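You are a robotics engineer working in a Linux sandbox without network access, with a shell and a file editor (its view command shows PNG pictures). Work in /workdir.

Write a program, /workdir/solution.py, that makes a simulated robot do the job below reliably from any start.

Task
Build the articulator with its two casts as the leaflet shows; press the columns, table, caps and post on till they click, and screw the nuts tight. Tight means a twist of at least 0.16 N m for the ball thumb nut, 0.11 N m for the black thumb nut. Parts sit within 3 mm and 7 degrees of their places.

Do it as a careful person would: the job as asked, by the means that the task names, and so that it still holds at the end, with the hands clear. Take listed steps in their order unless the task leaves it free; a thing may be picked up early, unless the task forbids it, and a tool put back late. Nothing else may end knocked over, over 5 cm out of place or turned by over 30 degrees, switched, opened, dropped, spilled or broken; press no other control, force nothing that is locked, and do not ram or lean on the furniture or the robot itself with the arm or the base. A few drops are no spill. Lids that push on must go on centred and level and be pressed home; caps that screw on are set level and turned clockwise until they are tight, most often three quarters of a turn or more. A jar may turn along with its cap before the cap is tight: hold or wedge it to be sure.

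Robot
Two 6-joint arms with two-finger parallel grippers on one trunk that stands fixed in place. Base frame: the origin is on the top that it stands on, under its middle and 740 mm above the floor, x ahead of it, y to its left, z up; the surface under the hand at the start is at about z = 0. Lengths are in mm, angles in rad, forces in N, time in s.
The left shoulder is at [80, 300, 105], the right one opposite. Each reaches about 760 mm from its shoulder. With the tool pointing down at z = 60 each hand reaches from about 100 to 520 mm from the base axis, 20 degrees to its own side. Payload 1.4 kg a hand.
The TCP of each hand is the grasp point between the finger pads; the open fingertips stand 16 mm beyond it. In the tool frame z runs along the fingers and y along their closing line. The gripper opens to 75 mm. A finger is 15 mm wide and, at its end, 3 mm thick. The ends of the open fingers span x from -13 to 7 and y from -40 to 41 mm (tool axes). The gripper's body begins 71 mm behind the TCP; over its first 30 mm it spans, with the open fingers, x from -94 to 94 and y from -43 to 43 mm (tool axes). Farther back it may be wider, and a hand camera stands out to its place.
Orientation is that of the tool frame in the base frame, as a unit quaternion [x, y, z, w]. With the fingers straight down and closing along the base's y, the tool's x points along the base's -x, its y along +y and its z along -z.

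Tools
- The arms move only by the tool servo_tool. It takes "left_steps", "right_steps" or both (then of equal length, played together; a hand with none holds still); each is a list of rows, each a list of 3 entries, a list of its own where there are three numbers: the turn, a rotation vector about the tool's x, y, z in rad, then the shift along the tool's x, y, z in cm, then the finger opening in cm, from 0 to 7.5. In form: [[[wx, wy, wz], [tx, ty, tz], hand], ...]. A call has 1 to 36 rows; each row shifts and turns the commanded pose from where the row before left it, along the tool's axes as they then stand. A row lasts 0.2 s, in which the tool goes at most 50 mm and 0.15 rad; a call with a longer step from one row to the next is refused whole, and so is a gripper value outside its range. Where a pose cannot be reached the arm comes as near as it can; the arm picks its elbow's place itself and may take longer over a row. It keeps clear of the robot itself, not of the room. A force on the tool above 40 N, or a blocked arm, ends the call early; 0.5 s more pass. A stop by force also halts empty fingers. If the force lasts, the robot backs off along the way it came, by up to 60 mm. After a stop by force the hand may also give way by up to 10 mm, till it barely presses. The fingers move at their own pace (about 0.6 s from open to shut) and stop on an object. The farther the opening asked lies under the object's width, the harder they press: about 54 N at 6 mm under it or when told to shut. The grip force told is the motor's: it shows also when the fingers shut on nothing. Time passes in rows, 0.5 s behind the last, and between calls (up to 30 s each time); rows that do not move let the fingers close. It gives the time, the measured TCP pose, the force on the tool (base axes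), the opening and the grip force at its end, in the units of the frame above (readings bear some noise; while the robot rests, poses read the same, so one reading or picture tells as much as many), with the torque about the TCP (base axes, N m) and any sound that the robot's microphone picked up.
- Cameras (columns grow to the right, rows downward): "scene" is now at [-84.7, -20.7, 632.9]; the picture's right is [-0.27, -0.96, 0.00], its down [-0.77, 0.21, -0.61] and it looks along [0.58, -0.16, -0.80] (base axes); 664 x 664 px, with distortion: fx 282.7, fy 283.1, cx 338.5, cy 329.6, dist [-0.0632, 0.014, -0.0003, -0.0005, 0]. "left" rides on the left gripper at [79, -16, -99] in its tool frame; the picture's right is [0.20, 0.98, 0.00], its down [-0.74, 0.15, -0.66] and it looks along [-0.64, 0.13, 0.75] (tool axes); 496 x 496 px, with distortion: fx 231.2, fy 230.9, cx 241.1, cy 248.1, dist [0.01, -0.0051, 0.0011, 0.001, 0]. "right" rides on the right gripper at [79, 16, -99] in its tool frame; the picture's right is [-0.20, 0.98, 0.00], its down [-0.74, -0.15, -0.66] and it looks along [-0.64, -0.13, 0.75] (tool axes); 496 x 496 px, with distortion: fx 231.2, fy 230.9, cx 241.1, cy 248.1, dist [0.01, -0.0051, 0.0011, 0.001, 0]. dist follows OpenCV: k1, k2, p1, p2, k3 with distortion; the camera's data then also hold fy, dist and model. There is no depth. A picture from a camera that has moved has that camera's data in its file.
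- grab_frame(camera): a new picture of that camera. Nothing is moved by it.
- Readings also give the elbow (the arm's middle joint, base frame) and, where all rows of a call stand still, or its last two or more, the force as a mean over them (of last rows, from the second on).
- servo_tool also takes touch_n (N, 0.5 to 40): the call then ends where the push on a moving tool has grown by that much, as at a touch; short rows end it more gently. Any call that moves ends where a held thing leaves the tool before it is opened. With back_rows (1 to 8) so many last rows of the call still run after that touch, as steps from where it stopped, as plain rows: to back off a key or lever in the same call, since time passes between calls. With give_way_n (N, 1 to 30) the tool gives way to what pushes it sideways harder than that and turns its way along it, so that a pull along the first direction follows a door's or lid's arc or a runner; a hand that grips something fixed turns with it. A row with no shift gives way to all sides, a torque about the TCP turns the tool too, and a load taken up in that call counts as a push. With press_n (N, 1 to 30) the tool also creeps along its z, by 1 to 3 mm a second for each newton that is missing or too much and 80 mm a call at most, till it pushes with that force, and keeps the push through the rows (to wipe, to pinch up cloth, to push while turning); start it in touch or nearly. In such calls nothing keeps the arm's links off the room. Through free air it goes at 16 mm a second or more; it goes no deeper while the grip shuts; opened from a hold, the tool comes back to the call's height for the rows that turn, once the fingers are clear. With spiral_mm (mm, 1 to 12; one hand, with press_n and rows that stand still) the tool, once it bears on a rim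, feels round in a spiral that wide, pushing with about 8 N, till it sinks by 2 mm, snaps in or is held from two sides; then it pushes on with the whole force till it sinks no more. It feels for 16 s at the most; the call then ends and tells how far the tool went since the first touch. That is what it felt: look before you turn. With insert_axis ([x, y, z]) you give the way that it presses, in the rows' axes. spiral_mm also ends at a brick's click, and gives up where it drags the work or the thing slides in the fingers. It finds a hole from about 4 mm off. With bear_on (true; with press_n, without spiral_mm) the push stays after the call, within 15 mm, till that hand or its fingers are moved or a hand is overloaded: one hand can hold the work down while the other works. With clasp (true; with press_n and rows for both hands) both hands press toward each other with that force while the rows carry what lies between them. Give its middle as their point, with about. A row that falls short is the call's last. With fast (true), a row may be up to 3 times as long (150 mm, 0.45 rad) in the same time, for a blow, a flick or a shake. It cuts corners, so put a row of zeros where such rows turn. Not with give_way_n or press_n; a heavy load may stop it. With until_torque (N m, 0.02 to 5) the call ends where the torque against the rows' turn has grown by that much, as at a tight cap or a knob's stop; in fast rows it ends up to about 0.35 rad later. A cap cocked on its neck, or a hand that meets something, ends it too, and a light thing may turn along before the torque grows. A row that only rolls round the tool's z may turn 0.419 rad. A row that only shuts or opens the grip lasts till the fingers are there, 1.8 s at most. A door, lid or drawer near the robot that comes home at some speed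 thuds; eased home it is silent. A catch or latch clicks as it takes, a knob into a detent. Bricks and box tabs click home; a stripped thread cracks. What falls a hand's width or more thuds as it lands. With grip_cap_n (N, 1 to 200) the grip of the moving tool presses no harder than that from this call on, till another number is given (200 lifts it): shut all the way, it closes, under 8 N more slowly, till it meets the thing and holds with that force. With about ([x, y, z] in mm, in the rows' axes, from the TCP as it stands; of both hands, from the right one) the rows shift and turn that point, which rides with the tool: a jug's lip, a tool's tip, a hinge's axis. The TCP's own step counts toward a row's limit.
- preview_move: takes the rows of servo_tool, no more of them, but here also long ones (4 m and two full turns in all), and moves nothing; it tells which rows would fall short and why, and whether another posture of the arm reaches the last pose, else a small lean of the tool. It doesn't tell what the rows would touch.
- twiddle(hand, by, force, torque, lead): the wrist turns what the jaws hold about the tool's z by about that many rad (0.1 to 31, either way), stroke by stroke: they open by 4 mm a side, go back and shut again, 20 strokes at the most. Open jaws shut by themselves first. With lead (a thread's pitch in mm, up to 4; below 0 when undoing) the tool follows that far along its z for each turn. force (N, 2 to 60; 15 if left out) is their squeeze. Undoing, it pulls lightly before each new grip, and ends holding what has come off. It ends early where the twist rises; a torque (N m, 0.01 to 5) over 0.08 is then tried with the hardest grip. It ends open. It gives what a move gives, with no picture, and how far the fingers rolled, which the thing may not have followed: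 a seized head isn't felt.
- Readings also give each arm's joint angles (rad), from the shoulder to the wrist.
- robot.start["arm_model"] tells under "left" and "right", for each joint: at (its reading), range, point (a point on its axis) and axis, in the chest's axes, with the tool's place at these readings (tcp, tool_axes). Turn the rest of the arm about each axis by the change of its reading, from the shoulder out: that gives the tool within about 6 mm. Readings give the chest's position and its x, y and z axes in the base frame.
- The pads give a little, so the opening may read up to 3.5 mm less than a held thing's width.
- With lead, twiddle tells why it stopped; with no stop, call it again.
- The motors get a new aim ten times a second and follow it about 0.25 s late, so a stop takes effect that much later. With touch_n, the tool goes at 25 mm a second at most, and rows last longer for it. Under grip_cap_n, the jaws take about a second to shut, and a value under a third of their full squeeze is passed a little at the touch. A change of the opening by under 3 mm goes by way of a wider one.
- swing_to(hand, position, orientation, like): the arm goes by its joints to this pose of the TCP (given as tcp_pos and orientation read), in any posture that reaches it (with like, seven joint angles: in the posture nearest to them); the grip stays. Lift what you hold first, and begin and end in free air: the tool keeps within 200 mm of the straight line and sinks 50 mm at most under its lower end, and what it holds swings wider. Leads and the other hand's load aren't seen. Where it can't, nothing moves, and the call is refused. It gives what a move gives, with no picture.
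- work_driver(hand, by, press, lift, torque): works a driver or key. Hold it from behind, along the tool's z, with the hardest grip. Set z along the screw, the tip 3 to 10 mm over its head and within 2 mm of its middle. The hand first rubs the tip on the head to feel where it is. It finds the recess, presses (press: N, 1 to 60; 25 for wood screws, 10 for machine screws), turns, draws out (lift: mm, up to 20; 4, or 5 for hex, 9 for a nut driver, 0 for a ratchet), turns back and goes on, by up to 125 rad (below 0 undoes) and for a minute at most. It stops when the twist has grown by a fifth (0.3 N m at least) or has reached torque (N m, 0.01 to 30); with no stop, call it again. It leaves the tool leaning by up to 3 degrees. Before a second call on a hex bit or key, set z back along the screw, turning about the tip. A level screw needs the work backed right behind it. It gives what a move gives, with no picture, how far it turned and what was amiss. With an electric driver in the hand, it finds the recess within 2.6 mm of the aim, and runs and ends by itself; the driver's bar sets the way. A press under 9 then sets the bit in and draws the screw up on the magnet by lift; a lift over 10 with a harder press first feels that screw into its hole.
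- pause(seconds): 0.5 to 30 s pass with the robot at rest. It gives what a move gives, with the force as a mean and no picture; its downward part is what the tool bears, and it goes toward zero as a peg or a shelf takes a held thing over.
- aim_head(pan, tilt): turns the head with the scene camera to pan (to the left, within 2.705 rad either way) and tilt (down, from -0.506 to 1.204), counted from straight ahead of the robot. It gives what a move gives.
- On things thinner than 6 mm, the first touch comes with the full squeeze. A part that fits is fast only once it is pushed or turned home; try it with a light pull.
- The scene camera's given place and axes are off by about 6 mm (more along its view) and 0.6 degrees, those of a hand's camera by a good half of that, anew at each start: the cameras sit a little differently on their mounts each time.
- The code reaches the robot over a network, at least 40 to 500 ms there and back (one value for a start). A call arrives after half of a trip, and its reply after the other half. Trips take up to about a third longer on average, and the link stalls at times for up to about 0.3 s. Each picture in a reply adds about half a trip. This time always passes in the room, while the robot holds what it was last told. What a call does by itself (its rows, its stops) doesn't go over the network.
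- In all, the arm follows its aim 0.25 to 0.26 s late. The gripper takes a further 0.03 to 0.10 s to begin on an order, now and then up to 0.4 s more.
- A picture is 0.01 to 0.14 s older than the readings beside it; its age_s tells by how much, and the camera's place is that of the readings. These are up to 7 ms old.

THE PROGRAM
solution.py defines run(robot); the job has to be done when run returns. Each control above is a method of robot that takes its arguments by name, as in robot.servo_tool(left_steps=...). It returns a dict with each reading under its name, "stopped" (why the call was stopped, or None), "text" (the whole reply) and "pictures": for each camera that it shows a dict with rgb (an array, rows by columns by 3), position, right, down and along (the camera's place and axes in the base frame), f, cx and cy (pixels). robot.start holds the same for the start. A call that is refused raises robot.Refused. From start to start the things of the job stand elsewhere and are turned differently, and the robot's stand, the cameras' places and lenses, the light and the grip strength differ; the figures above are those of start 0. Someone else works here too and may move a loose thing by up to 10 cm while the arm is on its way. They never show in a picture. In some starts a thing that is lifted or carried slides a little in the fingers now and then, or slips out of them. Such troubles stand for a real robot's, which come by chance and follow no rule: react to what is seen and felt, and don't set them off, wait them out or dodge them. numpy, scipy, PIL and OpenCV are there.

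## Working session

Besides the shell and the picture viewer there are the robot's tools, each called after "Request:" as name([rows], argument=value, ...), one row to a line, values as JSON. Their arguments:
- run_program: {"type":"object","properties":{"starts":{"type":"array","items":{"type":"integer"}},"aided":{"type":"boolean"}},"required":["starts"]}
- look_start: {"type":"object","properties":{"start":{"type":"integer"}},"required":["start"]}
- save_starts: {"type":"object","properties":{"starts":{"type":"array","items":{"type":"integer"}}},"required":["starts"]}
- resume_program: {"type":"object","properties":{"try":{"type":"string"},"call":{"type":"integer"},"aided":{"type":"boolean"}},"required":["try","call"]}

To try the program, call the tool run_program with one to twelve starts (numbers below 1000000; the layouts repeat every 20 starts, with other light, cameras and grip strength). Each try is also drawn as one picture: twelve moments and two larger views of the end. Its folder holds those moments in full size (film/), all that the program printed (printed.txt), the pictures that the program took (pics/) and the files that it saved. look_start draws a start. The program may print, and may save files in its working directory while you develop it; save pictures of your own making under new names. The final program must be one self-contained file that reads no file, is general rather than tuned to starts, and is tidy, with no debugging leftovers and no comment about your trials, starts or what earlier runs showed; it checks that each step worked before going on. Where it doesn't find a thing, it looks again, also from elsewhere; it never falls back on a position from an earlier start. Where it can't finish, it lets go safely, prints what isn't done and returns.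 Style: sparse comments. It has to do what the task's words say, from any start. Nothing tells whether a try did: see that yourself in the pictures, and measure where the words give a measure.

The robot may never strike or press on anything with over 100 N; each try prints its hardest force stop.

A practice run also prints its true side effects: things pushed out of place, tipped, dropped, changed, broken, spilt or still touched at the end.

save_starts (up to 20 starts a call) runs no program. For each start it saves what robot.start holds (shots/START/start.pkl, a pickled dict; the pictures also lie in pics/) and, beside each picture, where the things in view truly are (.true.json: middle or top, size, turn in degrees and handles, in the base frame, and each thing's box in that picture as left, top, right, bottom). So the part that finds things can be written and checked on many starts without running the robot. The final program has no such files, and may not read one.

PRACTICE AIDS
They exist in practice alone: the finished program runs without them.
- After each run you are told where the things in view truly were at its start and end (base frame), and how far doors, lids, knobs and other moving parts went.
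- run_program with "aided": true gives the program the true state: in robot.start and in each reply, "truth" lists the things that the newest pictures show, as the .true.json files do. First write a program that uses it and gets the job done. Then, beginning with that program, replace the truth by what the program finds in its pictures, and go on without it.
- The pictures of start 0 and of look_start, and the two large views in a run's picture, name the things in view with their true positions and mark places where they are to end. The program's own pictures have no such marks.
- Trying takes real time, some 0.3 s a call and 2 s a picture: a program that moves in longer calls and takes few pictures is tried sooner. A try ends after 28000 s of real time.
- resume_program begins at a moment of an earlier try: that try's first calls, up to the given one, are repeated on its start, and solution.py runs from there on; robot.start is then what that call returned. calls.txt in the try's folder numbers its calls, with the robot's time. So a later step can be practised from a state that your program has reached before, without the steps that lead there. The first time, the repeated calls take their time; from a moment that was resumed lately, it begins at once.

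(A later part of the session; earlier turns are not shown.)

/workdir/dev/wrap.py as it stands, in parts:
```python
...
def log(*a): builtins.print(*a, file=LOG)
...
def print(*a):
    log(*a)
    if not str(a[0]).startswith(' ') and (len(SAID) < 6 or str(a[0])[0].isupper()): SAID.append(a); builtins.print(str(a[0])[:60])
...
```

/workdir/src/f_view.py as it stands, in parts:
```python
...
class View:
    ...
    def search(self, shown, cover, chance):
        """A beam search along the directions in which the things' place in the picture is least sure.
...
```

```bash
cd /workdir; cat src/h_arms.py src/i_plan.py src/j_eyes.py
```

```text
# ---------------------------------------------------------------- moving

DOWN = np.diag([-1., 1., -1.])
MAST = (np.zeros(3), np.array([-30., 0, 600]), 45)


class Trouble(Exception):
    """A step did not work."""


class Defeat(Exception):
    """The job cannot go on."""


def pointing(yaw, pitch):
    """Tool axes with the fingers pitched forward from straight down."""
    return rot(UP * yaw) @ rot((0, -pitch, 0)) @ DOWN


def above(world, hand, T, height, near=None, lean=1., room=.04):
    """The joint readings for a pose over T that leans forward as little as the arm needs; None out of reach."""
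    pitch, side = 0., cross(unit((T[:3, 3] - world.chains[hand].point[0]) * (1, 1, 0)), UP)
    while pitch < lean:
        q = world.joints(hand, nudge(T, np.r_[height * UP, pitch * side]), near)
        if world.room(hand, q) > room:
            return q
        pitch += min(room + .003 - world.room(hand, q), .06)
    return None


def from_rod(points, rod):
    a, b, radius = rod
    share = np.clip((points - a) @ (b - a) / ((b - a) @ (b - a)), 0, 1)
    return np.linalg.norm(points - a - share[:, None] * (b - a), axis=1).min(initial=1e3) - radius


class Space:
    """What a hand and its load have to keep clear of: the things, the robot, and all that lies behind the board."""
    FAR = 30.

    def __init__(self, world, hand, gap, load=None, without=(), alone=False, floor=0.):
        self.world, self.hand, self.floor, self.stride = world, hand, floor, 24 if load else 40
        self.bodies = [(hand_shape(hand, round(gap)), np.eye(4))]
        if load:
            self.bodies.append((world.shape(load), world.relative(load, hand)[0]))
        self.corners = np.concatenate([carry(T, shape.cloud[::3]) for shape, T in self.bodies[1:]] + [self.bodies[0][0].corners])
        names = dict.fromkeys(world.things() + world.family('base') * bool(world.nodes['base'].parent))
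        self.things = [(world.shape(n), world.at(n)) for n in names if n not in ('board', load, *without)]
        self.cloud = np.concatenate([np.empty((0, 3))] + [carry(T, shape.cloud) for shape, T in self.things])
        self.sparse = self.cloud[thinned(self.cloud, 12)]
        other = HANDS[hand == 'left']
        limbs = world.rods(other) + [(*carry(world.at(other), [(0, 0, -30), (0, 0, -110)]), 100)]
        self.rods = [MAST, (*limbs[0][:2], 90)] + limbs * (not alone)
        self.board = world.at('board') if world.known('board') else None

    def clearance(self, q):
        T, joints = self.world.tool(self.hand, q)
        corners = carry(T, self.corners)
        own = [(joints[0] - 60 * UP, joints[1], 55), (joints[1], joints[2], 53)]
        least = min(from_rod(corners, rod) for rod in self.rods + own)
        for a, b in ((2, 3), (3, 5)):
            least = min(least, from_rod(self.sparse, (joints[a], joints[b], 50)))
        if self.board is not None:
            local = carry(inv(self.board), corners)
            ground = BOARD.low[2] * (abs(local[:, :2]) > BOARD.high[:2] + 4).any(1)
            least = min(least, (local[:, 2] - ground).min() - self.floor, BACK - (local[:, 0] * np.sign(self.board[0, 0])).max())
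        for shape, local in self.bodies:
            least = shape.distance(carry(inv(T @ local), self.cloud), min(least, self.FAR))
        for shape, place in self.things if least < 6 else ():
            least = shape.distance(carry(inv(place), corners), least)
        return least

    def walk(self, nodes, ends, margin):
        """Joint readings along straight legs with their clearances; None if they come too near something."""
        path, first, last = [(nodes[0], ends[0])], *(self.world.tool(self.hand, q)[0][:3, 3] for q in (nodes[0], nodes[-1]))
        for a, b in zip(nodes, nodes[1:]):
            done = 0
            while done < 1:
                T, J, _ = self.world.chains[self.hand].forward(path[-1][0])
                rate = J @ (b - a)
                step = np.clip(4 + 1.2 * path[-1][1], 6, self.stride)
                done = min(1, done + 1 / max(norm(rate[:3]) / step, norm(rate[3:]) / min(step / 120, .135), 1e-6))
                q = a + (b - a) * done
                here, clear = self.world.tool(self.hand, q)[0][:3, 3], self.clearance(q)
                if clear < min(margin, ends[0] - 1 + .15 * norm(here - first), ends[1] - 1 + .15 * norm(here - last)):
                    return None
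                path.append((q, clear))
        return [q for q, _ in path[1:]]

    def route(self, start, goal):
        """A free way between two postures: straight, else over raised poses, else by chance."""
        world, hand, chance = self.world, self.hand, np.random.default_rng(0)
        ends, heights = [self.clearance(q) for q in (start, goal)], (0, 25, 50, 90, 140)
        out, back = ([[]] + [[above(world, hand, world.tool(hand, q)[0], h, q) for h in sorted({25, top})] for top in heights[1:]]
                     for q in (start, goal))
        plain, wild = [out[i] + back[k][::-1] for i, k in sorted(product(range(5), repeat=2), key=sum)], []
        for _ in range(60):
            jitter = [q + chance.normal(size=6) * (.15, .25, .25, .3, .1, .2) - .25 * np.eye(6)[1] for q in (start, goal)]
            wild.append(out[chance.integers(2)] + jitter + back[chance.integers(2)])
        for ways, margin in ((plain, 14), (plain, 8), (wild, 8), (plain, 3), (wild, 3)):
            for vias in ways:
                path = all(world.room(hand, q) > .03 for q in vias) and self.walk([start, *vias, goal], ends, margin)
                if path:
                    return path
        raise Trouble(f'no free way for the {hand} hand')


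class Arms:
    """Moves the hands to true poses, and keeps track of the commanded ones, of their loads and of what is heard."""

    def __init__(self, robot, world):
        self.robot, self.world, self.aim, self.heard = robot, world, dict(world.read), []
        self.opening, self.load, self.fallen = dict.fromkeys(HANDS, 75.), dict.fromkeys(HANDS), set()

    def listen(self, reply):
        self.heard += re.findall('snap|click|pop|crack', str(reply.get('heard', '')))
        return reply

    def clicked(self):
        return self.heard[-1:] in (['snap'], ['click'])

    def play(self, hand, path, free=True, **options):
        """Runs rows through a list of joint readings and openings. In free air, later moves make up for the lag."""
        world, aim, rows, pace = self.world, self.aim[hand], [], 2 if options.get('fast') else 1
        for goal in path:
            if np.isscalar(goal):
                self.opening[hand] = float(np.clip(goal, 0, 75))
            T = aim if np.isscalar(goal) else world.chains[hand].forward(goal)[0]
            step, aim = (inv(aim) @ T).round(9), T
            count = int(max(norm(step[:3, 3]) / 49, norm(rotvec(step)) / .148) / pace) + 1
            turn, shift = rotvec(step) / count, step[:3, 3] / count / 10
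            rows += [[turn.tolist(), (rot(-turn * k) @ shift).tolist(), self.opening[hand] / 10] for k in range(count)]
        for i in range(0, len(rows), 36):
            reply = dict(self.listen(self.robot.servo_tool(**{hand + '_steps': rows[i:i + 36]}, **options)))
            world.sense(reply)
            reply['stopped'] = reply['stopped'] or 'out of reach' * ('out of reach' in reply['text'])
            if reply['stopped']:
                break
        lag = between(aim, world.read[hand])
        if not reply['stopped']:
            lag *= .6 * free * 4 / max(norm(lag[:3]), 4)
        elif "on the row's line" in reply['stopped']:
            lag *= (0, 0, 1, 0, 0, 0)
        self.aim[hand] = nudge(aim, lag)
        if self.load[hand] and world.gap[hand] < 3:
            name, self.load[hand] = self.load[hand], None
            world.forget(name)
            self.fallen.add(name)
            raise Trouble(f'the {name} slipped out of the {hand} hand')
        return reply

    def line(self, hand, *goals, step=12., **options):
        """Goes along straight lines from the commanded pose through true poses; a number among them is a new opening."""
        world, path = self.world, []
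        q = world.chains[hand].solve(self.aim[hand], world.q[hand])
        q = world.q[hand] if q is None else q
        start = world.tool(hand, q)[0]
        for goal in goals:
            if np.isscalar(goal):
                path.append(goal)
                continue
            way = between(start, goal)
            count = int(max(norm(way[:3]), 130 * norm(way[3:])) / step) + 1
            for k in range(count):
                q = above(world, hand, nudge(start, way * (k + 1) / count), 0, q, .12, .005)
                if q is None:
                    raise Trouble(f'out of reach of the {hand} hand')
                path.append(q)
            start = goal
        return self.play(hand, path, **options)

    def lift(self, hand, height, *first):
        q = above(self.world, hand, self.world.at(hand), height, self.world.q[hand])
        if q is not None or first:
            self.line(hand, *first, self.world.at(hand) if q is None else self.world.tool(hand, q)[0], step=8)

    def travel(self, hand, goal, opening=None, floor=0.):
        """Goes round whatever is in the way to the joint readings goal."""
        if goal is None:
            raise Trouble(f'out of reach of the {hand} hand')
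        if opening is not None and not self.load[hand]:
            self.opening[hand] = float(opening)
        for _ in range(3):
            space = Space(self.world, hand, max(self.world.gap[hand], self.opening[hand]), self.load[hand], floor=floor)
            if not self.play(hand, space.route(self.world.q[hand], goal))['stopped']:
                return
        raise Trouble(f'the {hand} hand is blocked')

    def park(self, hand, floor=0.):
        """Draws a hand back to its own side."""
        goal = np.array([-.35, -.15, 1.6, 1.3, np.pi / 2, 0])
        if abs(self.world.q[hand] - goal).max() > .1:
            self.travel(hand, goal, floor=floor)


# ---------------------------------------------------------------- choosing grips

Stance = namedtuple('Stance', 'cost pose')
Plan = namedtuple('Plan', 'cost hand grip grasp pose ends')
PAD = np.array([.5, 0, 13.5])
SLANT = 1.08
DEAR = 20.


def grasp(grip, way, pitch):
    """The hand's pose in a part's frame."""
    R, beyond = pointing(way - np.pi / 2, pitch), 2.8 * abs(np.cos(pitch)) + 5.7 * abs(np.sin(pitch))
    heights = min(grip.low + beyond, grip.high - 1), (grip.low + grip.high) / 2, max(grip.high - beyond - 2, grip.low)
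    return pose((grip.x, grip.y, heights[np.searchsorted((1, 2), abs(pitch))]) - R @ PAD, R)


def slant(T):
    return np.pi - tilt_of(T)


def alike(T, turns):
    """The poses in which a part looks as it does at T."""
    return [T @ flat(yaw=2 * np.pi * k / (turns or 24)) for k in range(turns or 24)]


def nearest(T, turns, like):
    """Of the poses in which a part looks as it does at T, the one nearest to like."""
    yaw = yaw_of(inv(T) @ like)
    return T @ flat(yaw=np.round(yaw * turns / (2 * np.pi)) * 2 * np.pi / turns if turns else yaw)


def priced(poses, extra=0.):
    """The poses in which a hand could work at the board, each with a cost for its lean."""
    poses = np.array(poses)
    lean, roll = np.arccos(np.clip(-poses[:, 2, 2], -1, 1)), abs(poses[:, 2, 1])
    cost = extra + .45 * lean + 2 * roll ** 2
    return [Stance(cost[i], poses[i]) for i in np.flatnonzero((lean < SLANT) & (roll < .5))]


def stance(space, options, rise, limit=DEAR):
    """The cheapest of the options that is free and in reach, also when raised by rise. What was tried before costs more."""
    world, hand, found, best = space.world, space.hand, [], None
    for cost, T in options:
        q = world.joints(hand, T) if cost < limit else None
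        high = world.joints(hand, raised(T, rise), q) if world.room(hand, q) > .06 else None
        if world.room(hand, high) > .03:
            room = min(world.room(hand, q), world.room(hand, high))
            cost += sum(.3 * np.exp(-norm(between(T, S) / (40, 40, 40, .5, .5, .5)) ** 2) for S in world.tried[hand])
            found.append((cost + 2 * max(.2 - room, 0) + .08 * q[5] ** 2 + .15 * (q[4] - np.pi / 2) ** 2 + max(1.1 - q[2], 0), T, q))
    for cost, T, q in sorted(found, key=lambda f: f[0]):
        if cost < limit and space.clearance(q) > .8:
            clear = min(space.clearance(world.joints(hand, raised(T, h), q)) for h in (7, (7 + rise) / 2, rise))
            cost += .06 * max(8 - clear, 0) + .3 * max(3 - clear, 0)
            if clear > 1.2 and cost < limit:
                best, limit = Stance(cost, T), cost
    return best


def plan_move(world, name, rise, ends, end_rise, places=None):
    """The best hand and grip for taking a part to one of the hand's poses that ends(grasp) lists, or None.
    With places, the part is thought to lie at the best of these."""
    part, best, limit = PARTS[name], None, DEAR
    sources = places or alike(world.at(name) @ flat(yaw=heading(world.at(name)[2]) * (part.turns == 0)), part.turns)
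    spaces = {(hand, grip): [Space(world, hand, min(grip.width + 14, 75), without=[name] * bool(places), alone=True),
                             Space(world, hand, min(grip.width + 8, 75), without=[name], alone=True)]
              for hand, grip in product(HANDS, part.grips)}
    for pitch, grip in product(np.radians(sorted(range(176, -177, -8), key=abs)), part.grips):
        for way in [np.pi / 2] if grip.way is None else [grip.way, grip.way + np.pi]:
            G = grasp(grip, way, pitch)
            picks = priced(np.array(sources) @ G, .15 * part.grips.index(grip))
            options = ends(G) if picks else []
            for hand in HANDS if options else ():
                pick = stance(spaces[hand, grip][0], picks, rise, limit - min(end.cost for end in options))
                end = pick and stance(spaces[hand, grip][1], options, end_rise, limit - pick.cost)
                if end:
                    limit = pick.cost + end.cost
                    best = Plan(limit, hand, grip, G, pick.pose, ends)
    return best


def free_spots(world, name):
    """Empty places on the board, the nearest to the base first."""
    board = world.at('board')
    cloud = np.concatenate([carry(world.at(n), world.shape(n).cloud[::3]) for n in world.things() if n not in ('board', name)])
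    spots = [pose(carry(board, (x, y, 0))) for x, y in product(range(-100, 101, 25), range(-300, 301, 25))]
    room = [np.linalg.norm(cloud[:, :2] - T[:2, 3], axis=1).min() - world.shape(name).radius for T in spots]
    cost = [norm(T[:3, 3] - world.at('base')[:3, 3]) + 8 * max(35 - r, 0) for T, r in zip(spots, room)]
    return [spots[i] for i in np.argsort(cost)]


def spread_over(spots, T):
    return np.array([spot @ swing @ T for spot, swing in product(spots, alike(np.eye(4), 16))])


def restings(world, name, G, spots, most=np.pi):
    """The hand's poses that set a part down as upright as the grasp allows, and turned so that it is easy to take again."""
    shape, found = SHAPES[name], []
    for lean in {min(slant(G), lean) for lean in (SLANT - .01, .9, .75, .5, .2)}:
        T = shape.lying(toward(G[:3, 2], -UP, slant(G) - lean))
        rest = shape.settle(T[2, :3])
        if angle(rest, UP) <= most:
            ends = spread_over(spots, raised(T, 1))
            facing = (1 - ends[:, :3, 0] @ world.at('base')[:3, 0]) * bool(TURNS[name]) if rest[2] > .9 else (1 + ends[:, 0, 2]) * (rest[2] > -.9)
            found += priced(ends @ G, 3 * angle(rest, UP) + 2 * angle(rest, T[2, :3]) + .5 * facing)
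    return found


def layings(world, name, spots):
    """Poses at the spots in which a part rests the same way up as now."""
    up = SHAPES[name].settle(world.at(name)[2, :3])
    T = max(rests(name), key=lambda T: T[2, :3] @ up if TURNS[name] else -abs(T[2, 2] - up[2]))
    return [end for S in alike(T, TURNS[name] or 1 + (abs(up[2]) < .9)) for end in spread_over(spots, S)]


def nearings(places, wish, turns):
    """Lists for a grasp the hand's poses that lay a part at the places, the nearer to the wished one the cheaper."""
    steps = np.array([between(nearest(wish, turns, T), T) for T in places])
    cost = np.linalg.norm(steps[:, :3], axis=1) / 60 + 2 * np.linalg.norm(steps[:, 3:], axis=1)
    return lambda G: priced([raised(T, 1) @ G for T in places], cost)


# ---------------------------------------------------------------- looking

TWINS, TWIN_GAP = ['incisal table', 'black nut'], 29.7
STATIONS = [(-75, -250), (-75, -70), (-75, 90), (-75, 260), (35, -140), (35, -300), (35, 20), (35, 200)]
OUTSKIRTS = [(-160, -220), (-160, 200), (-20, -400), (-20, 380), (90, -220), (90, 100)]


class Eyes:
    """Keeps the world up to date from pictures."""

    def __init__(self, robot, world, arms):
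        self.robot, self.world, self.arms, self.fast, self.chance = robot, world, arms, set(), np.random.default_rng(0)

    def missing(self):
        return [name for name in SHAPES if not self.world.nodes[name].known]

    def floor(self):
        """How high the missing things may stand."""
        world = self.world
        return max([carry(world.relative(kin, name)[0], SHAPES[kin].corners)[:, 2].max()
                    for name in self.missing() for kin in world.family(name)], default=0)

    def look(self, camera, unsure=()):
        """Takes a picture and fits it. Unsure things are fitted after the rest; what is not there is marked missing."""
        world, held = self.world, self.arms.load.get(camera)
        view = View(world, camera, self.arms.listen(self.robot.grab_frame(camera=camera))['pictures'][camera])
        if view.hand and world.gap[camera] > 45 and not held and world.doubt(view.camera, camera)[:3].max() > .25:
            view.best_fit([camera])
        apart = [kin for name in [*unsure, *filter(None, self.arms.load.values())] for kin in world.family(name)]
        view.matches = view.best_fit([name for name in world.things() if name not in apart])
        view.balance()
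        if view.hand and self.astray(view):
            world.loosen('base', spread(8, 0, 0, .08))
            view.matches.update(view.best_fit([name for name in world.things() if name not in apart]))
            if self.astray(view):
                self.lose(view, 'base')
        if held:
            self.track(view, held)
        if view.quality(view.matches) > .6:
            poor = [name for name, match in view.matches.items() if telling(match) and not matched(match)]
            for name in [*unsure, *poor]:
                if world.known(name) and name not in ('board', held, *self.fast):
                    self.check(view, name, name in poor)
        return view

    def astray(self, view):
        """Whether the base, judged together with what is fast on it, is not where it should be."""
        matches = [match for name, match in view.matches.items() if name == 'base' or name in self.fast]
        return sum(match.length for match in matches) > 300 and weighted(matches) < .58

    def track(self, view, name):
        """Fits the load. It counts as having slid in the fingers only where that matches clearly better."""
        world, before, best = self.world, self.world.save(), None
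        pivot, up = carry(inv(world.nodes[name].local), PAD), world.at(view.hand)[2]
        for slide in (.15, 1.5, 5):
            world.restore(before)
            world.loosen(name, slide * np.array([.5, .05, 1, .002, .03, .002]), pivot, rot((0, np.arctan2(up[0], up[2]), 0)))
            match = view.best_fit([name]).get(name)
            if match and (best is None or match.edge > view.matches[name].edge + .04 + .08 * (name in PINS)):
                best, view.matches[name] = world.save(), match
            if not match or match.edge > .93:
                break
        world.restore(best or before)

    def check(self, view, name, moved):
        world, before = self.world, self.world.save()
        if moved:
            world.loosen(name, spread(2.5, 1.5 * (world.nodes[name].parent != 'board'), .04 * (name in PINS), .05))
        view.matches.update(view.best_fit(world.family(name)))
        if not matched(view.matches.get(name)):
            world.restore(before)
            if telling(view.matches.get(name)) and view.matches[name].edge < .45 and view.hand:
                self.lose(view, name)

    def lose(self, view, name):
        self.world.forget(name)
        self.find(view, self.missing())

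    def confirm(self, hand, name):
        """Looks at one thing, and marks it missing unless it is seen."""
        view = self.look(hand, [name])
        if self.world.known(name) and name not in self.fast:
            if not matched(view.matches.get(name)):
                self.lose(view, name)
            elif name in self.arms.fallen:
                view.face(name)

    def twin(self, name):
        """The loose thing that this one could be mistaken for."""
        return next((other for other in TWINS if name in TWINS and other != name and self.world.nodes[other].parent in ('board', None)), None)

    def find(self, view, names, lenient=False):
        """Things of a clear colour go first, so that they are not taken for the grey ones."""
        world = self.world
        for name in sorted(names, key=lambda n: (n != 'base', n in PINS, SHAPES[n].colour in GREYS, -SHAPES[n].radius * (n not in PINS))):
            name = name if name in self.missing() else self.twin(name)
            if name not in self.missing():
                continue
            before, twin, anyhow = world.save(), self.twin(name), name in PARTS and (lenient or world.nodes[name].parent is not None)
            found = Hunt(view, name, self.chance).findings(anyhow, lenient)
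            if twin:
                world.swap(name, twin)
                world.loosen(name, spread(1, 0, 0, 0))
                found += [f._replace(merit=f.merit * (.8 if world.known(name) else 1)) for f in Hunt(view, twin, self.chance).findings(anyhow, lenient)]
            best = max(found, key=lambda finding: finding.merit, default=None)
            world.restore(best.world if best else before)
            if best:
                view.matches[best.name] = best.match

    def survey(self, x, y):
        """Looks over the board from high above a place on it, or above a place nearer to the arm's middle reach."""
        world, arms = self.world, self.arms
        spot = carry(nearest(world.at('board'), 2, np.eye(4)), (x, y, 0))
        floor, hand = self.floor(), HANDS[int(spot[1] < 0)]
        out, space = (spot - world.chains[hand].point[0]) * (1, 1, 0), Space(world, hand, 75, arms.load[hand], alone=True)
        arms.park(HANDS[hand == 'left'], floor)
        for shift, height in product((0, 30, 60, 100), max(floor + 36, 130) + np.arange(0, 161, 40)):
            T = pose(spot + shift * unit(out) * np.sign(300 - norm(out)), pointing(.6 * heading(out), 0))
            goal = above(world, hand, T, height)
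            if goal is not None and space.clearance(goal) > 18:
                arms.travel(hand, goal, 75, floor)
                break
        return self.look(hand)

    def overview(self):
        for hand in HANDS:
            self.arms.park(hand, self.floor())
        return self.look('scene')

    def discover(self):
        """Finds the board and the coloured things from the head, and the rest from the hands."""
        for hand in HANDS:
            View(self.world, hand, self.robot.start['pictures'][hand]).best_fit([hand])
            self.arms.play(hand, [self.world.q[hand] - np.eye(6)[1] * lift for lift in (.03, .08, .16, .25)])
        for pan, tilt in ((None, None), (0, 1.05), (-.3, 1.15)):
            if pan is not None:
                self.world.sense(self.robot.aim_head(pan=pan, tilt=tilt))
                self.world.nodes['scene'].known = False
            view = self.overview()
            if view.find_board() and view.find_board() and matched(view.best_fit(['board']).get('board')):
                self.find(view, [n for n in self.missing() if n == 'base' or n not in PINS and SHAPES[n].colour not in GREYS])
                self.world.loosen_alone('board', spread(3, 1, 0, .01))
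                for name in self.world.family('board')[1:]:
                    self.world.loosen(name, spread(1.5, 0, 0, .03))
                return
            self.world.nodes['board'].known = False
        raise Defeat('the board was not found')

    def hint(self, name):
        """Where on the board a thing was last."""
        world = self.world
        return carry(inv(nearest(world.at('board'), 2, np.eye(4))) @ world.at(name), SHAPES[name].middle)[:2]

    def inspect(self, name):
        """Looks afresh for a thing where it is believed to be."""
        self.world.forget(name)
        self.search()

    def search(self):
        """Looks for what is missing: where it was last, where the head sees it, and all over the board."""
        world = self.world
        for lenient in (False, True):
            seen_before = [name for name in self.missing() if world.nodes[name].parent]
            stations = STATIONS + lenient * OUTSKIRTS
            for name in seen_before[:1]:
                self.find(self.survey(*self.hint(name) + self.chance.normal(0, 12, 2)), self.missing(), lenient)
                if name in self.missing():
                    self.find(self.overview(), [name])
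                    if name in self.missing():
                        stations = sorted(stations, key=lambda spot: norm(spot - self.hint(name)))
                    else:
                        world.forget(name)
                        stations = [self.hint(name)] + stations
            for station in stations:
                if not self.missing():
                    return
                self.find(self.survey(*station), self.missing(), lenient)
        if self.missing():
            raise Defeat('not found: ' + ', '.join(self.missing()))
```

```bash
cd /workdir; ls runs | tail -14; ls runs/018_start44; cat dev/lg.sh; cat dev/wrap.py; cat dev/m7.py; ls shots | head -30
```

```text
017_start34
017_start35
018_start36
018_start37
018_start38
018_start39
018_start40
018_start41
018_start42
018_start43
018_start44
018_start45
018_start46
018_start47
calls.txt
film.png
log.txt
ov
printed.txt
snap
solution.py
#!/bin/bash
# usage: lg.sh run [from-pattern] [to-pattern]
f=/workdir/runs/$1/log.txt
if [ -n "$2" ]; then sed -n "/^$2/,/^${3:-ZZZZ}/p" $f; else cat $f; fi | sed -E 's/  +/ /g; s/\[ /[/g; s/ \]/]/g; s/, /,/g; s/\[-?0\.0? -?0\.0? -?0\.0?\]/0/g' | cut -c1-${W:-260}


# ================================================================ DEV ONLY
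import pickle, os, time, sys, traceback, builtins, glob
from PIL import Image, ImageDraw
np.set_printoptions(precision=2, suppress=True, linewidth=200)
LOG = open('log.txt', 'w', buffering=1)
def log(*a): builtins.print(*a, file=LOG)
SAID = []
def print(*a):
    log(*a)
    if not str(a[0]).startswith(' ') and (len(SAID) < 6 or str(a[0])[0].isupper()): SAID.append(a); builtins.print(str(a[0])[:60])
def short(k):
    out = {}
    for a, v in k.items():
        if a.endswith('_steps'):
            out[a[0]] = f"{len(v)}rows {np.round(10 * np.sum([r[1] for r in v], 0), 1)} {np.round(np.sum([r[0] for r in v], 0), 2)} g{10 * v[-1][2]:.0f}"
        else: out[a] = np.round(v, 2).tolist() if isinstance(v, (list, float)) else v
    return ' '.join(f'{a}={v}' for a, v in out.items())
class Spy:
    def __init__(s, robot):
        s.r, s.start, s.Refused, s.n, s.f = robot, robot.start, robot.Refused, 0, open('calls.pkl', 'wb')
        pickle.dump(robot.start, s.f); s.t = 0
    def __getattr__(s, name):
        def call(**k):
            s.n += 1
            try: r = getattr(s.r, name)(**k)
            except s.Refused as e:
                log(s.n, name, short(k), 'REFUSED', e); pickle.dump((name, k, None), s.f); raise
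            pickle.dump((name, k, dict(r)), s.f); s.f.flush()
            if name != 'grab_frame':
                s.t = r['time']
                h = k.get('hand') or ('left' if 'left_steps' in k else 'right')
                extra = [l[:60] for l in r['text'].split('\n') if l.strip() and not l.startswith(('left_', 'right_', 'chest', 'head', 'time')) and 'joints allow' not in l]
                log(s.n, f"t{r['time']:.0f}", '' if name == 'servo_tool' else name, short(k), '->', r[h + '_tcp_pos'], 'F', r[h + '_force'], 'M', r[h + '_moment'], 'gap', r[h + '_finger_gap'], r[h + '_gripper_force'], *extra)
            return r
        return call
def overlay(view, S=2, gamma=.75, text=''):
    w = view.world; im = cv2.resize((255 * (view.picture.rgb / 255.) ** gamma).astype(np.uint8), None, fx=S, fy=S, interpolation=cv2.INTER_CUBIC)
    for n, (i, _, _) in (view.visible(w.things()) if w.things() else {}).items():
        e = view.edges(w.shape(n), w.relative(n, view.camera)[0], i)
        for p in (e.pixel + .5) * S - .5: cv2.circle(im, (int(round(p[0])), int(round(p[1]))), 0, (0, 255, 255), -1)
    im = Image.fromarray(im); im = im.rotate(180) if view.hand else im
    ImageDraw.Draw(im).text((5, im.height - 14), text, fill=(255, 255, 0))
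    return im
_look = Eyes.look
def look(self, camera, *a, **k):
    t = time.process_time(); v = _look(self, camera, *a, **k); n = self.robot.n
    focus = [x for x in [*(a[0] if a else ()), self.arms.load.get(camera)] if x]
    log(n, 'LOOK', camera, f'{time.process_time() - t:.1f}s all {weighted(v.matches.values()):.2f}', {x: np.round(m, 2).tolist() for x, m in v.matches.items() if x in focus or not matched(m)})
    os.makedirs('ov', exist_ok=True); overlay(v, text=f'{n} {camera} {focus}').save(f'ov/{n:04d}.jpg', quality=88)
    return v
Eyes.look = look
TRUE = {'base': (310, -85), 'red column': (420, 155), 'blue column': (420, 220), 'cross bar': (230, 55), 'left ball nut': (360, 155), 'right ball nut': (360, 220), 'incisal table': (300, 155), 'black nut': (405, -50),
 'left teal cap': (240, 160), 'right teal cap': (240, 220), 'red cap': (405, -110), 'post': (300, 220), 'green plate': (225, -200), 'lower cast': (230, -297), 'upper cast': (230, -394), 'wax bite': (327, 60), 'orange plate': (320, -240), 'upper frame': (430, -360),
 'left lock pin': (415, -170), 'right lock pin': (415, -210), 'incisal pin': (415, -250), 'rack': (415, -210)}
def prior(w):
    w.put('board', None, flat(305, -85, 8), spread(.3, .05, .0003, .001))
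    for n, (x, y) in TRUE.items():
        w.put(n, None, flat(x, y, 8), spread(.5, .05, .04 if 'pin' in n else .001, .005)); w.attach(n, 'board')
def snapshot(job):
    shapes = {n: x.shape for n, x in job.world.nodes.items()}
    for x in job.world.nodes.values(): x.shape = None
    def plain(o): return {k: v for k, v in vars(o).items() if k not in ('robot', 'world', 'arms', 'eyes')}
    w = dict(vars(job.world)); w['nodes'] = {n: vars(x) for n, x in w['nodes'].items()}; w['chains'] = {n: vars(x) for n, x in w['chains'].items()}
    os.makedirs('snap', exist_ok=True)
    pickle.dump((w, plain(job.arms), plain(job.eyes), plain(job), job.arms.robot.n), open(f'snap/{job.arms.robot.n:04d}.pkl', 'wb'))
    for n, x in job.world.nodes.items(): x.shape = shapes[n]
    log('SNAP', job.arms.robot.n)
def revive(robot, path):
    w, arms, eyes, rest, robot.n = pickle.load(open(path, 'rb'))
    def make(cls, d):
        o = cls.__new__(cls); vars(o).update(d); return o
    w['nodes'] = {n: make(Node, dict(d, shape=SHAPES.get(n))) for n, d in w['nodes'].items()}; w['chains'] = {n: make(Chain, d) for n, d in w['chains'].items()}; w['located'] = {}
    world = make(World, w); A = Arms(robot, world); vars(A).update(arms); E = Eyes(robot, world, A); vars(E).update(eyes)
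    return make(Job, dict(rest, world=world, arms=A, eyes=E))
START = int(os.getcwd().rsplit('start', 1)[1]) if 'start' in os.getcwd() else -1
_add = Job.add
def add(self, name):
    log('ADD', name); snapshot(self)
    return _add(self, name)
Job.add = add
_plan = plan_move
def plan_move(world, name, *a):
    t = time.process_time(); p = _plan(world, name, *a)
    log(f'  plan {time.process_time() - t:.1f}s', p and f"{p.hand} c{p.cost:.2f} grip{PARTS[name].grips.index(p.grip)} pitch {np.degrees(slant(p.grasp)):.0f} slant {np.degrees(slant(p.pose)):.0f} yaw {np.degrees(wrap(yaw_of(p.pose)+np.pi)):.0f}")
    return p
_find = Eyes.find
def find(self, view, names, *a):
    t = time.process_time(); was = self.missing(); _find(self, view, names, *a); w = self.world
    if was:
        log(f'  FIND {time.process_time() - t:.1f}s', {n: (np.round(w.relative(n, 'board')[0][:2, 3] + (305, -85)).astype(int).tolist(), round(np.degrees(tilt_of(w.at(n)))), np.round(view.matches.get(n, 0), 2).tolist()) for n in was if n not in self.missing()}, 'still', self.missing())
        overlay(view, text='find').save(f'ov/{self.robot.n:04d}f.jpg', quality=88)
Eyes.find = find
def state(job, n):
    w = job.world; B = w.relative('base', 'board')[0]
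    print('  nut', w.nodes[n].local[:3, 3], 'base', B[:2, 3], np.degrees(yaw_of(B)).round(2))
TRIES, LIMIT = 8, 2200
class Enough(BaseException): pass
_run, _add2 = run, Job.add
def add(self, name):
    if self.arms.robot.t > LIMIT: raise Enough
    return _add2(self, name)
Job.add = add
def run(robot):
    robot = Spy(robot)
    try: _run(robot)
    except Enough: builtins.print('time limit')
    except Exception as e:
        log(traceback.format_exc()); builtins.print(repr(e))
    builtins.print('t', round(robot.t), 'calls', robot.n, 'cpu', round(time.process_time()))
0
1
10
11
12
13
14
15
16
17
18
19
2
3
4
5
6
7
8
9
```

```bash
cd /workdir; W=230 dev/lg.sh 018_start44 "ADD left teal cap" "ADD right teal cap" | head -60
```

```text
ADD left teal cap
SNAP 358
 plan 2.8s right c0.40 grip0 pitch 16 slant 16 yaw 74
359 t972 l=16rows [173.9 474. -117.6] [-0.62 0.08 -1.21] g23 -> [314.3,390.1,219.3] F [2.8,0.9,3.0] M [-0.04,-0.08,-0.04] gap 23.1 0.1
360 t978 r=24rows [-127.7 613.1 218.5] [-0.75 0.05 -1.41] g36 -> [237.1,165.4,77.0] F [4.0,12.3,2.3] M [-0.07,0.05,0.01] gap 36.2 0.1
361 LOOK right 0.4s all 0.89 {'left teal cap': [0.8,180.86,0.95,1.0]}
362 t981 r=4rows [9.6 2.1 33.] 0 g36 -> [235.9,167.8,43.8] F [2.1,4.8,0.9] M [-0.06,0.02,0.03] gap 36.2 0.1
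363 LOOK right 0.3s all 0.84 {}
364 t983 r=2rows [1.9 1.5 5.3] 0 g36 -> [234.7,168.3,38.9] F [1.3,2.8,2.1] M [-0.05,-0.01,0.09] gap 36.2 0.0
365 t984 r=1rows 0 0 g0 grip_cap_n=200 -> [234.7,168.9,39.4] F [-2.3,-7.0,-0.3] M [0.01,0.02,-0.01] gap 21.0 50.2
366 t985 r=2rows [-5.4 -0.6 -15.] 0 g0 -> [235.4,169.7,54.6] F [-2.7,-7.4,-1.9] M [0.05,-0.03,0.04] gap 21.0 50.0
367 t989 r=14rows [78.6 -171.1 -177.2] [0.16 0.02 0.48] g0 -> [310.3,-27.7,197.7] F [3.4,3.6,3.3] M [-0.03,0.01,0.03] gap 21.0 50.2
368 LOOK right 0.8s all 0.83 {'orange plate': [0.31,128.45,0.63,0.18],'black nut': [0.61,254.24,0.87,0.46],'red cap': [0.68,28.82,0.13,0.21],'left teal cap': [0.95,108.12,0.6,0.57]}
369 t992 r=4rows [5.2 0.5 13.7] [0. -0.01 0.] g0 -> [308.8,-27.7,183.2] F [4.3,4.8,3.7] M [-0.04,0.07,0.01] gap 21.0 50.1
370 LOOK right 0.7s all 0.82 {'orange plate': [0.4,150.13,0.7,0.21],'left teal cap': [0.94,108.87,0.6,0.58]}
 off [-0.54 -0.95 -1.53] [-0.27 0.7 -0.] in hand [2.69 -0.16 22.18]
371 t995 r=8rows [5.7 0.6 17.8] [0. -0.01 -0.] g0 touch_n=14 -> [308.9,-26.5,169.1] F [-2.1,-2.1,5.8] M [-0.02,0.04,0.01] gap 21.0 49.9
372 LOOK right 0.7s all 0.78 {'orange plate': [0.51,156.0,0.7,0.21],'left lock pin': [0.6,56.8,0.41,0.28],'left teal cap': [0.92,108.72,0.6,0.58]}
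 seen [0.2 0.46 0.27] [0.7 -0.13 0.]
373 t998 r=5rows [3. 0.4 8.5] 0 g0 -> [308.8,-26.3,166.2] F [-0.7,-1.8,22.2] M [-0.18,0.27,0.05] gap 21.0 50.2
374 t1001 r=8rows [-8. -1.2 -26.1] 0 g0 -> [309.1,-26.7,181.1] F [3.4,3.2,0.3] M [0.09,-0.01,-0.01] gap 21.0 49.8
 FIND 3.6s {} still ['base']
375 LOOK right 8.6s all 0.45 {'base': [0.54,178.48,0.51,0.12],'rack': [0.2,57.64,0.02,0.13],'red column': [0.15,45.03,0.62,0.24],'blue column': [0.52,74.17,0.45,0.3],'cross bar': [0.51,350.83,0.73,0.39],'left ball nut': [0.43,77.0
the red column has lost its place
376 t1013 r=11rows [59.1 -18.5 -42.8] [0.03 0.12 0.3] g0 -> [267.3,-81.0,206.1] F [0.5,0.7,-4.1] M [0.19,-0.18,0.05] gap 21.0 49.7
377 LOOK right 0.6s all 0.87 {'left lock pin': [0.69,60.03,0.09,0.58],'left teal cap': [0.95,107.73,0.71,0.57]}
 FIND 2.7s {} still ['base']
378 t1021 r=17rows [-20.5 -328.8 -17.8] [0.28 -0.21 0.76] g0 -> [307.7,-393.9,216.4] F [2.2,0.0,0.0] M [-0.06,-0.08,-0.05] gap 21.0 50.2
379 LOOK scene 0.2s all 0.98 {}
 FIND 2.2s {} still ['base']
380 t1028 r=14rows [84.9 248.1 -11.1] [-0.28 0.22 -0.68] g0 -> [232.9,-151.8,207.6] F [0.5,1.7,0.3] M [0.05,-0.1,-0.07] gap 21.0 49.7
381 LOOK right 0.4s all 0.93 {'left teal cap': [0.98,111.56,0.76,0.58]}
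 FIND 2.0s {} still ['base']
382 t1033 r=7rows [-131.3 42.7 32.3] [-0.02 -0.07 0.01] g0 -> [343.4,-60.5,206.8] F [-5.4,-4.9,-8.3] M [0.15,-0.17,0.02] gap 21.0 50.1
 FIND 2.4s {} still ['base','rack']
383 LOOK right 3.9s all 0.66 {'rack': [0.36,400.58,0.2,0.91],'left lock pin': [0.67,88.7,0.13,0.58],'red cap': [0.48,102.07,0.02,1.0],'left teal cap': [0.96,110.58,0.75,0.57]}
 FIND 2.5s {} still ['base','rack']
384 t1044 r=16rows [45.1 -343.5 -40.] [0.29 -0.15 0.68] g0 -> [308.6,-392.7,216.9] F [4.8,-1.4,0.6] M [-0.06,-0.05,-0.09] gap 21.0 50.2
385 t1048 l=13rows [54.8 -422.1 24.] [0.39 0.26 0.86] g75 -> [230.1,4.8,208.2] F [-2.1,4.5,-4.2] M [-0.02,-0.06,-0.03] gap 75.0 0.0
386 LOOK left 0.3s all 0.88 {}
 FIND 3.7s {} still ['base','rack']
387 t1056 l=14rows [-22.6 423.4 -39.7] [-0.39 -0.26 -0.86] g75 -> [308.7,391.7,217.0] F [2.9,1.4,3.2] M [0.0,0.03,0.04] gap 75.0 0.0
388 t1058 r=8rows [-4.8 173.4 13.3] [-0.13 0.18 -0.46] g0 -> [344.5,-223.3,205.4] F [2.5,-0.1,1.1] M [0.09,-0.1,-0.02] gap 21.0 49.9
389 LOOK right 0.7s all 0.79 {'left teal cap': [0.93,114.52,0.86,0.56]}
 FIND 3.5s {} still ['base','rack']
390 t1066 r=8rows [15.4 -172.7 -16.8] [0.14 -0.19 0.45] g0 -> [307.9,-392.0,216.7] F [3.4,-0.8,0.3] M [-0.02,-0.11,-0.06] gap 21.0 50.3
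391 t1068 l=8rows [-10.1 -288.1 26.5] [0.26 0.21 0.61] g75 -> [340.2,113.7,206.1] F [-4.7,2.7,-4.8] M [0.01,-0.08,0.01] gap 75.0 0.0
392 LOOK left 0.3s all 0.95 {}
 FIND 3.4s {'rack': ([415,-208],0,[0.95,230.81,0.77,0.83])} still ['base']
393 t1075 l=9rows [31.4 285.6 -35.2] [-0.26 -0.21 -0.61] g75 -> [311.3,390.5,216.3] F [0.3,0.4,-0.4] M [-0.05,0.02,0.04] gap 75.0 0.0
394 t1077 r=5rows [88.1 30.8 -20.2] [-0.02 0.12 -0.2] g0 -> [233.2,-337.6,206.8] F [3.1,-0.1,0.0] M [0.03,-0.22,0.02] gap 21.0 50.2
395 LOOK right 0.3s all 0.86 {'left teal cap': [0.93,116.16,0.9,0.57]}
 FIND 1.9s {} still ['base']
396 t1082 r=5rows [-87.5 -34.9 19.3] [0.01 -0.12 0.2] g0 -> [308.2,-392.3,215.6] F [-3.5,1.9,-6.2] M [-0.03,-0.07,0.01] gap 21.0 49.9
397 t1084 l=8rows [99.7 -219.2 -11.8] [0.25 0.24 0.64] g75 -> [230.2,175.3,205.5] F [3.1,-2.1,3.3] M [0.03,-0.03,-0.06] gap 75.0 0.0
398 LOOK left 0.3s all 0.84 {}
 FIND 1.8s {'base': ([310,-85],0,[0.93,604.76,0.9,0.51])} still []
ADD left teal cap
SNAP 398
399 t1089 l=6rows [-77.4 227.9 -0.7] [-0.25 -0.24 -0.64] g75 -> [308.7,390.6,216.3] F [-2.5,-2.1,-4.5] M [0.02,-0.03,0.06] gap 75.0 0.1
```

```bash
cd /workdir; cat > /tmp/c1.py <<'E'
import re,glob,sys
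CL=['red column','blue column','incisal table','post','left teal cap','right teal cap','red cap']
for f in sorted(glob.glob('runs/%s_start*/log.txt'%sys.argv[1])):
    cur=None; out=[]
    for l in open(f):
        l=re.sub(' +',' ',l.strip())
        if l.startswith('ADD '):
            cur=l[4:]
            if cur in CL: out.append('| '+cur[:7]+':')
        elif cur in CL:
            m=re.match(r'(\d+) t\d+ .*?F \[.*?, .*?, (.*?)\].*gap \S+ \S+(.*)',l)
            if l.startswith('seen'):
                v=re.findall(r'-?[\d.]+',l); out.append('seen%.1f'%float(v[2]))
            elif m and ('touch_n' in l or float(m.group(2))>12 or re.search('snap|click',l)):
                out.append(('T' if 'touch_n' in l else 'P')+'%.0f'%float(m.group(2))+('*' if re.search('snap|click',l) else ''))
    print(f[5:16],' '.join(out))
E
python3 /tmp/c1.py 018; python3 /tmp/c1.py 017; grep -h -o "heard.*\|sound.*" runs/018_*/log.txt | cut -c1-60 | sort | uniq -c | sort -rn | head -20
```

```text
018_start36 | red col: T8* seen-0.8 | blue co: T1* seen-0.4 | incisal: T2* seen-0.7 | post: T9* seen-0.7 | left te: T11 seen1.2 P19* | right t: T12* seen-0.5 | red cap: T14* seen-0.5
018_start37 | red col: T10* seen-0.4 | blue co: T7* seen0.1 | incisal: T9* seen-1.1 | post: T11* seen-0.5 | left te: T10 seen0.6 P20* | right t: T11* seen0.0 | red cap: T13 seen0.5 P22 P3* T14 seen-0.4
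018_start38 | red col: T10* seen-0.4 | blue co: T8* seen0.4 | incisal: | incisal: T8* seen-0.5 | post: T11* seen-0.3 | left te: T9* seen-0.6 | right t: T11* seen-0.9 | red cap: T11* seen0.5
018_start39 | red col: T10* seen-0.3 | blue co: T7* seen0.6 | incisal: T11* seen-0.4 | post: T11* seen0.4 | left te: T11 seen1.3 P19* | right t: T10* seen-0.6 | red cap: T13* seen-0.5
018_start40 | red col: T5* seen-1.8 | blue co: T6* seen-0.3 | incisal: T10* seen-0.7 | post: T10* seen-0.6 | left te: T11 seen0.9 P20* | right t: T10* seen-0.3 | red cap: T13* seen-0.2
018_start41 | red col: T9* seen0.4 | blue co: T8* seen0.1 | incisal: T11* seen-0.6 | post: T7* seen-0.1 | left te: T8* seen0.0 | right t: T14* seen-0.7 | red cap: T13* seen-0.6
018_start42 | red col: T5* seen-2.3 | blue co: T7* seen-0.9 | incisal: | incisal: T5* seen-0.9
018_start43 | red col: T10* seen0.3 | blue co: T8* seen0.6 | incisal: | incisal: | incisal: T10 seen0.9 P19* | post: T8* seen-0.2 | left te: T12 seen1.2 P19* | right t: T8* seen-1.0 | red cap: T0* seen1.2
018_start44 | red col: T10* seen-0.4 | blue co: T9* seen-0.2 | incisal: T10* seen-0.8 | post: T10* seen-0.3 | left te: T6 seen0.3 P22 | left te: P21 P23 | left te: P22 P26 P31 T17 | left te: | left te:
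018_start45 | red col: T2* seen1.9 | blue co: T8* seen0.0 | incisal: T9* seen-0.2 | post: T8* seen0.2 | left te: T11 seen1.0 P17* | right t: T-1* seen-0.2 | red cap: T-0* seen0.6
018_start46 | red col: T10* seen0.2 | blue co: T8* seen0.8 | incisal: T10* seen0.2 | post: T9* seen0.5 | left te: T11* seen-0.7 | right t: T11* seen-0.6 | red cap: T9* seen-0.5
018_start47 | red col: T10* seen-0.2 | blue co: T8* seen0.1 | incisal: T6* seen-0.5 | post: T6* seen-0.8 | left te: T9 seen1.5 P20* | right t: T13* seen-0.7 | red cap: T10* seen-0.2
017_start24 | red col: T10* seen-0.0 | blue co: T7* seen0.5 | incisal: T7* seen0.2
017_start25 | red col: T7* seen-0.5 | blue co: T9* seen-0.2
017_start26 | red col: T7* seen-0.2 | blue co: T7* seen0.3 | incisal: | incisal: T9* seen-0.3 | post: T6* seen-0.9 | left te: T10 seen0.9 P15* | right t: T11* seen-0.5 | red cap: T14* seen-0.3
017_start27 | red col: T4* seen-2.3 | blue co: T5* seen-0.0 | incisal: T9* seen-0.2
017_start28 | red col: T3* seen-2.6 | blue co: T9* seen-0.1 | incisal: | incisal: | incisal: | incisal: | incisal: | incisal: | incisal: | incisal:
017_start29 | red col: T12* seen0.0 | blue co: T7* seen0.3
017_start30 | red col: T3* seen0.8 | blue co: T9* seen0.4 | incisal: | incisal: T10* seen-0.6
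017_start31 | red col: T11* seen-0.3 | blue co: T6* seen-0.5 | incisal: T5* seen-0.5
017_start32 | red col: T9* seen0.0 | blue co: T8* seen0.2 | incisal: T8* seen-0.5
017_start33 | red col: T8* seen-0.1 | blue co: T8* seen0.2 | incisal: T-1* seen-0.3
017_start34 | red col: T-3* seen0.6 | blue co: T8* seen-0.4 | incisal: T8* seen-1.1
017_start35 | red col: T9* seen-0.2 | blue co: T8* seen0.1
     73 heard: snap
      3 heard: snap stopped in row 8 (right hand): the force on the 
      1 heard: thud stopped in row 12 (right hand): the held thing l
      1 heard: snap stopped in row 11 (left hand): the force on the 
```

```bash
cd /workdir; sed -n 369,376p runs/018_start44/calls.txt | cut -c1-300; W=230 dev/lg.sh 018_start37 "ADD red cap" | head -34; cat runs/018_start44/printed.txt | tail -30 | cut -c1-400
```

```text
369 991.8 s servo_tool
370 992.0 s grab_frame
371 995.4 s servo_tool
372 995.7 s grab_frame
373 998.4 s servo_tool
374 1000.8 s servo_tool
375 1001.0 s grab_frame
376 1013.0 s servo_tool
ADD red cap
SNAP 487
 plan 1.1s right c0.36 grip0 pitch 16 slant 16 yaw 59
488 t1172 r=19rows [-24.7 -13. 89.8] [0.08 0.22 0.24] g32 -> [407.3,-112.5,69.1] F [-2.0,-1.6,0.7] M [-0.07,0.01,0.05] gap 31.7 0.1
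489 LOOK right 0.5s all 0.87 {'red cap': [0.99,154.23,0.87,1.0]}
490 t1174 r=4rows [7.8 2.7 34.4] 0 g32 -> [408.4,-109.2,35.2] F [0.8,-0.9,2.3] M [-0.04,0.04,0.0] gap 31.7 0.1
491 LOOK right 0.3s all 0.83 {'base': [0.6,525.47,0.81,0.22]}
492 t1176 r=3rows [2. 1.7 5.7] 0 g32 -> [406.1,-109.2,27.9] F [-6.0,-3.2,-0.9] M [-0.08,-0.06,0.06] gap 31.7 0.3
493 t1177 r=1rows 0 0 g0 grip_cap_n=200 -> [406.1,-108.8,28.0] F [-4.2,-2.2,-0.4] M [-0.01,0.01,0.05] gap 16.4 57.3
494 t1178 r=2rows [-4.1 -0.5 -14.3] 0 g0 -> [406.6,-108.1,40.5] F [0.4,-0.1,-2.6] M [0.02,-0.05,0.05] gap 16.4 56.9
495 t1185 r=30rows [-109.9 152.3 -205.3] [-0.07 -0.12 0.21] g0 -> [198.0,-86.5,212.7] F [-1.0,0.3,1.1] M [0.1,-0.01,0.07] gap 16.4 57.6
496 LOOK right 0.9s all 0.86 {'left ball nut': [0.52,37.11,0.76,0.23],'right ball nut': [0.57,102.62,0.81,0.46],'red cap': [0.88,70.22,0.54,0.37]}
497 t1188 r=4rows [6.6 -0.2 14.1] [0.02 -0.02 -0.] g0 -> [195.5,-89.4,195.7] F [2.4,1.9,2.8] M [-0.02,0.05,0.02] gap 16.4 57.4
498 LOOK right 1.0s all 0.87 {'red cap': [0.92,69.78,0.57,0.38]}
 off [-1.15 -1.83 -0.77] [-2.49 2.12 0.04] in hand [1.64 -0.1 20.12]
499 t1191 r=4rows [-0.2 0.1 -0.1] [0. -0.05 0.] g0 -> [195.7,-88.9,195.9] F [2.6,3.1,3.2] M [-0.08,0.09,0.08] gap 16.4 57.0
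500 LOOK right 0.8s all 0.87 {'red cap': [0.96,69.75,0.57,0.38]}
 off [-0.51 -0.66 -0.29] [-0.29 0.46 0.01] in hand [1.69 -0.11 20.09]
501 t1194 r=9rows [6.2 0.2 18.1] [0. -0.01 -0.] g0 touch_n=14 -> [197.8,-86.4,181.1] F [0.0,0.7,12.7] M [-0.12,0.01,0.0] gap 16.4 57.7
502 LOOK right 0.9s all 0.82 {'red cap': [0.84,69.76,0.54,0.38]}
 seen [1.74 2.75 0.51] [1.56 -0.8 -0.02]
503 t1197 r=5rows [2.8 -0.5 7.7] 0 g0 -> [198.2,-84.3,177.2] F [-2.8,-0.6,21.7] M [-0.06,0.14,0.0] gap 16.4 57.4
504 t1200 r=8rows [-7.4 -0.2 -26.3] 0 g0 -> [195.7,-89.4,196.4] F [2.2,3.1,3.2] M [0.01,0.06,0.02] gap 16.4 56.8 heard: snap
505 LOOK right 1.1s all 0.82 {'left ball nut': [0.49,17.93,0.88,0.11],'incisal pin': [0.59,260.85,0.95,0.79],'red cap': [0.95,69.7,0.54,0.38]}
 off [0.82 1.02 -0.1] [0.67 -0.17 -0.] in hand [1.64 -0.14 20.23]
506 t1204 r=9rows [7.3 0.6 17.5] [-0. 0.01 -0.] g0 touch_n=14 -> [195.0,-89.5,180.8] F [-0.2,2.2,13.5] M [-0.14,0.17,-0.01] gap 16.4 57.4
 seen [-0.79 -0.61 -0.44] [0.62 -0.76 -0.02]
507 t1206 r=5rows [-7.9 -0.4 -18.7] [0.01 -0.02 0.] g25 -> [194.7,-89.7,197.2] F [-1.2,-3.3,-4.9] M [0.07,-0.02,0.02] gap 25.8 0.1
508 LOOK right 0.8s all 0.86 {'red cap': [0.95,153.25,0.8,1.0]}
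 ends [0.33 0.14 121.27] [0.54 -1.28 46.06]
509 t1210 r=12rows [-8.8 -349.3 -15.9] [0.48 -0.02 1.21] g25 -> [308.4,-393.2,217.6] F [-1.5,1.0,-3.2] M [-0.01,0.02,-0.02] gap 25.8 0.1
The articulator is built.
the red column has lost its place
the red column has lost its place
the left teal cap is not where it was
the red column has lost its place
not found: base
the red column has lost its place
Not done: red column, blue column, cross bar, left ball nut,
t 1941 calls 643 cpu 708
```

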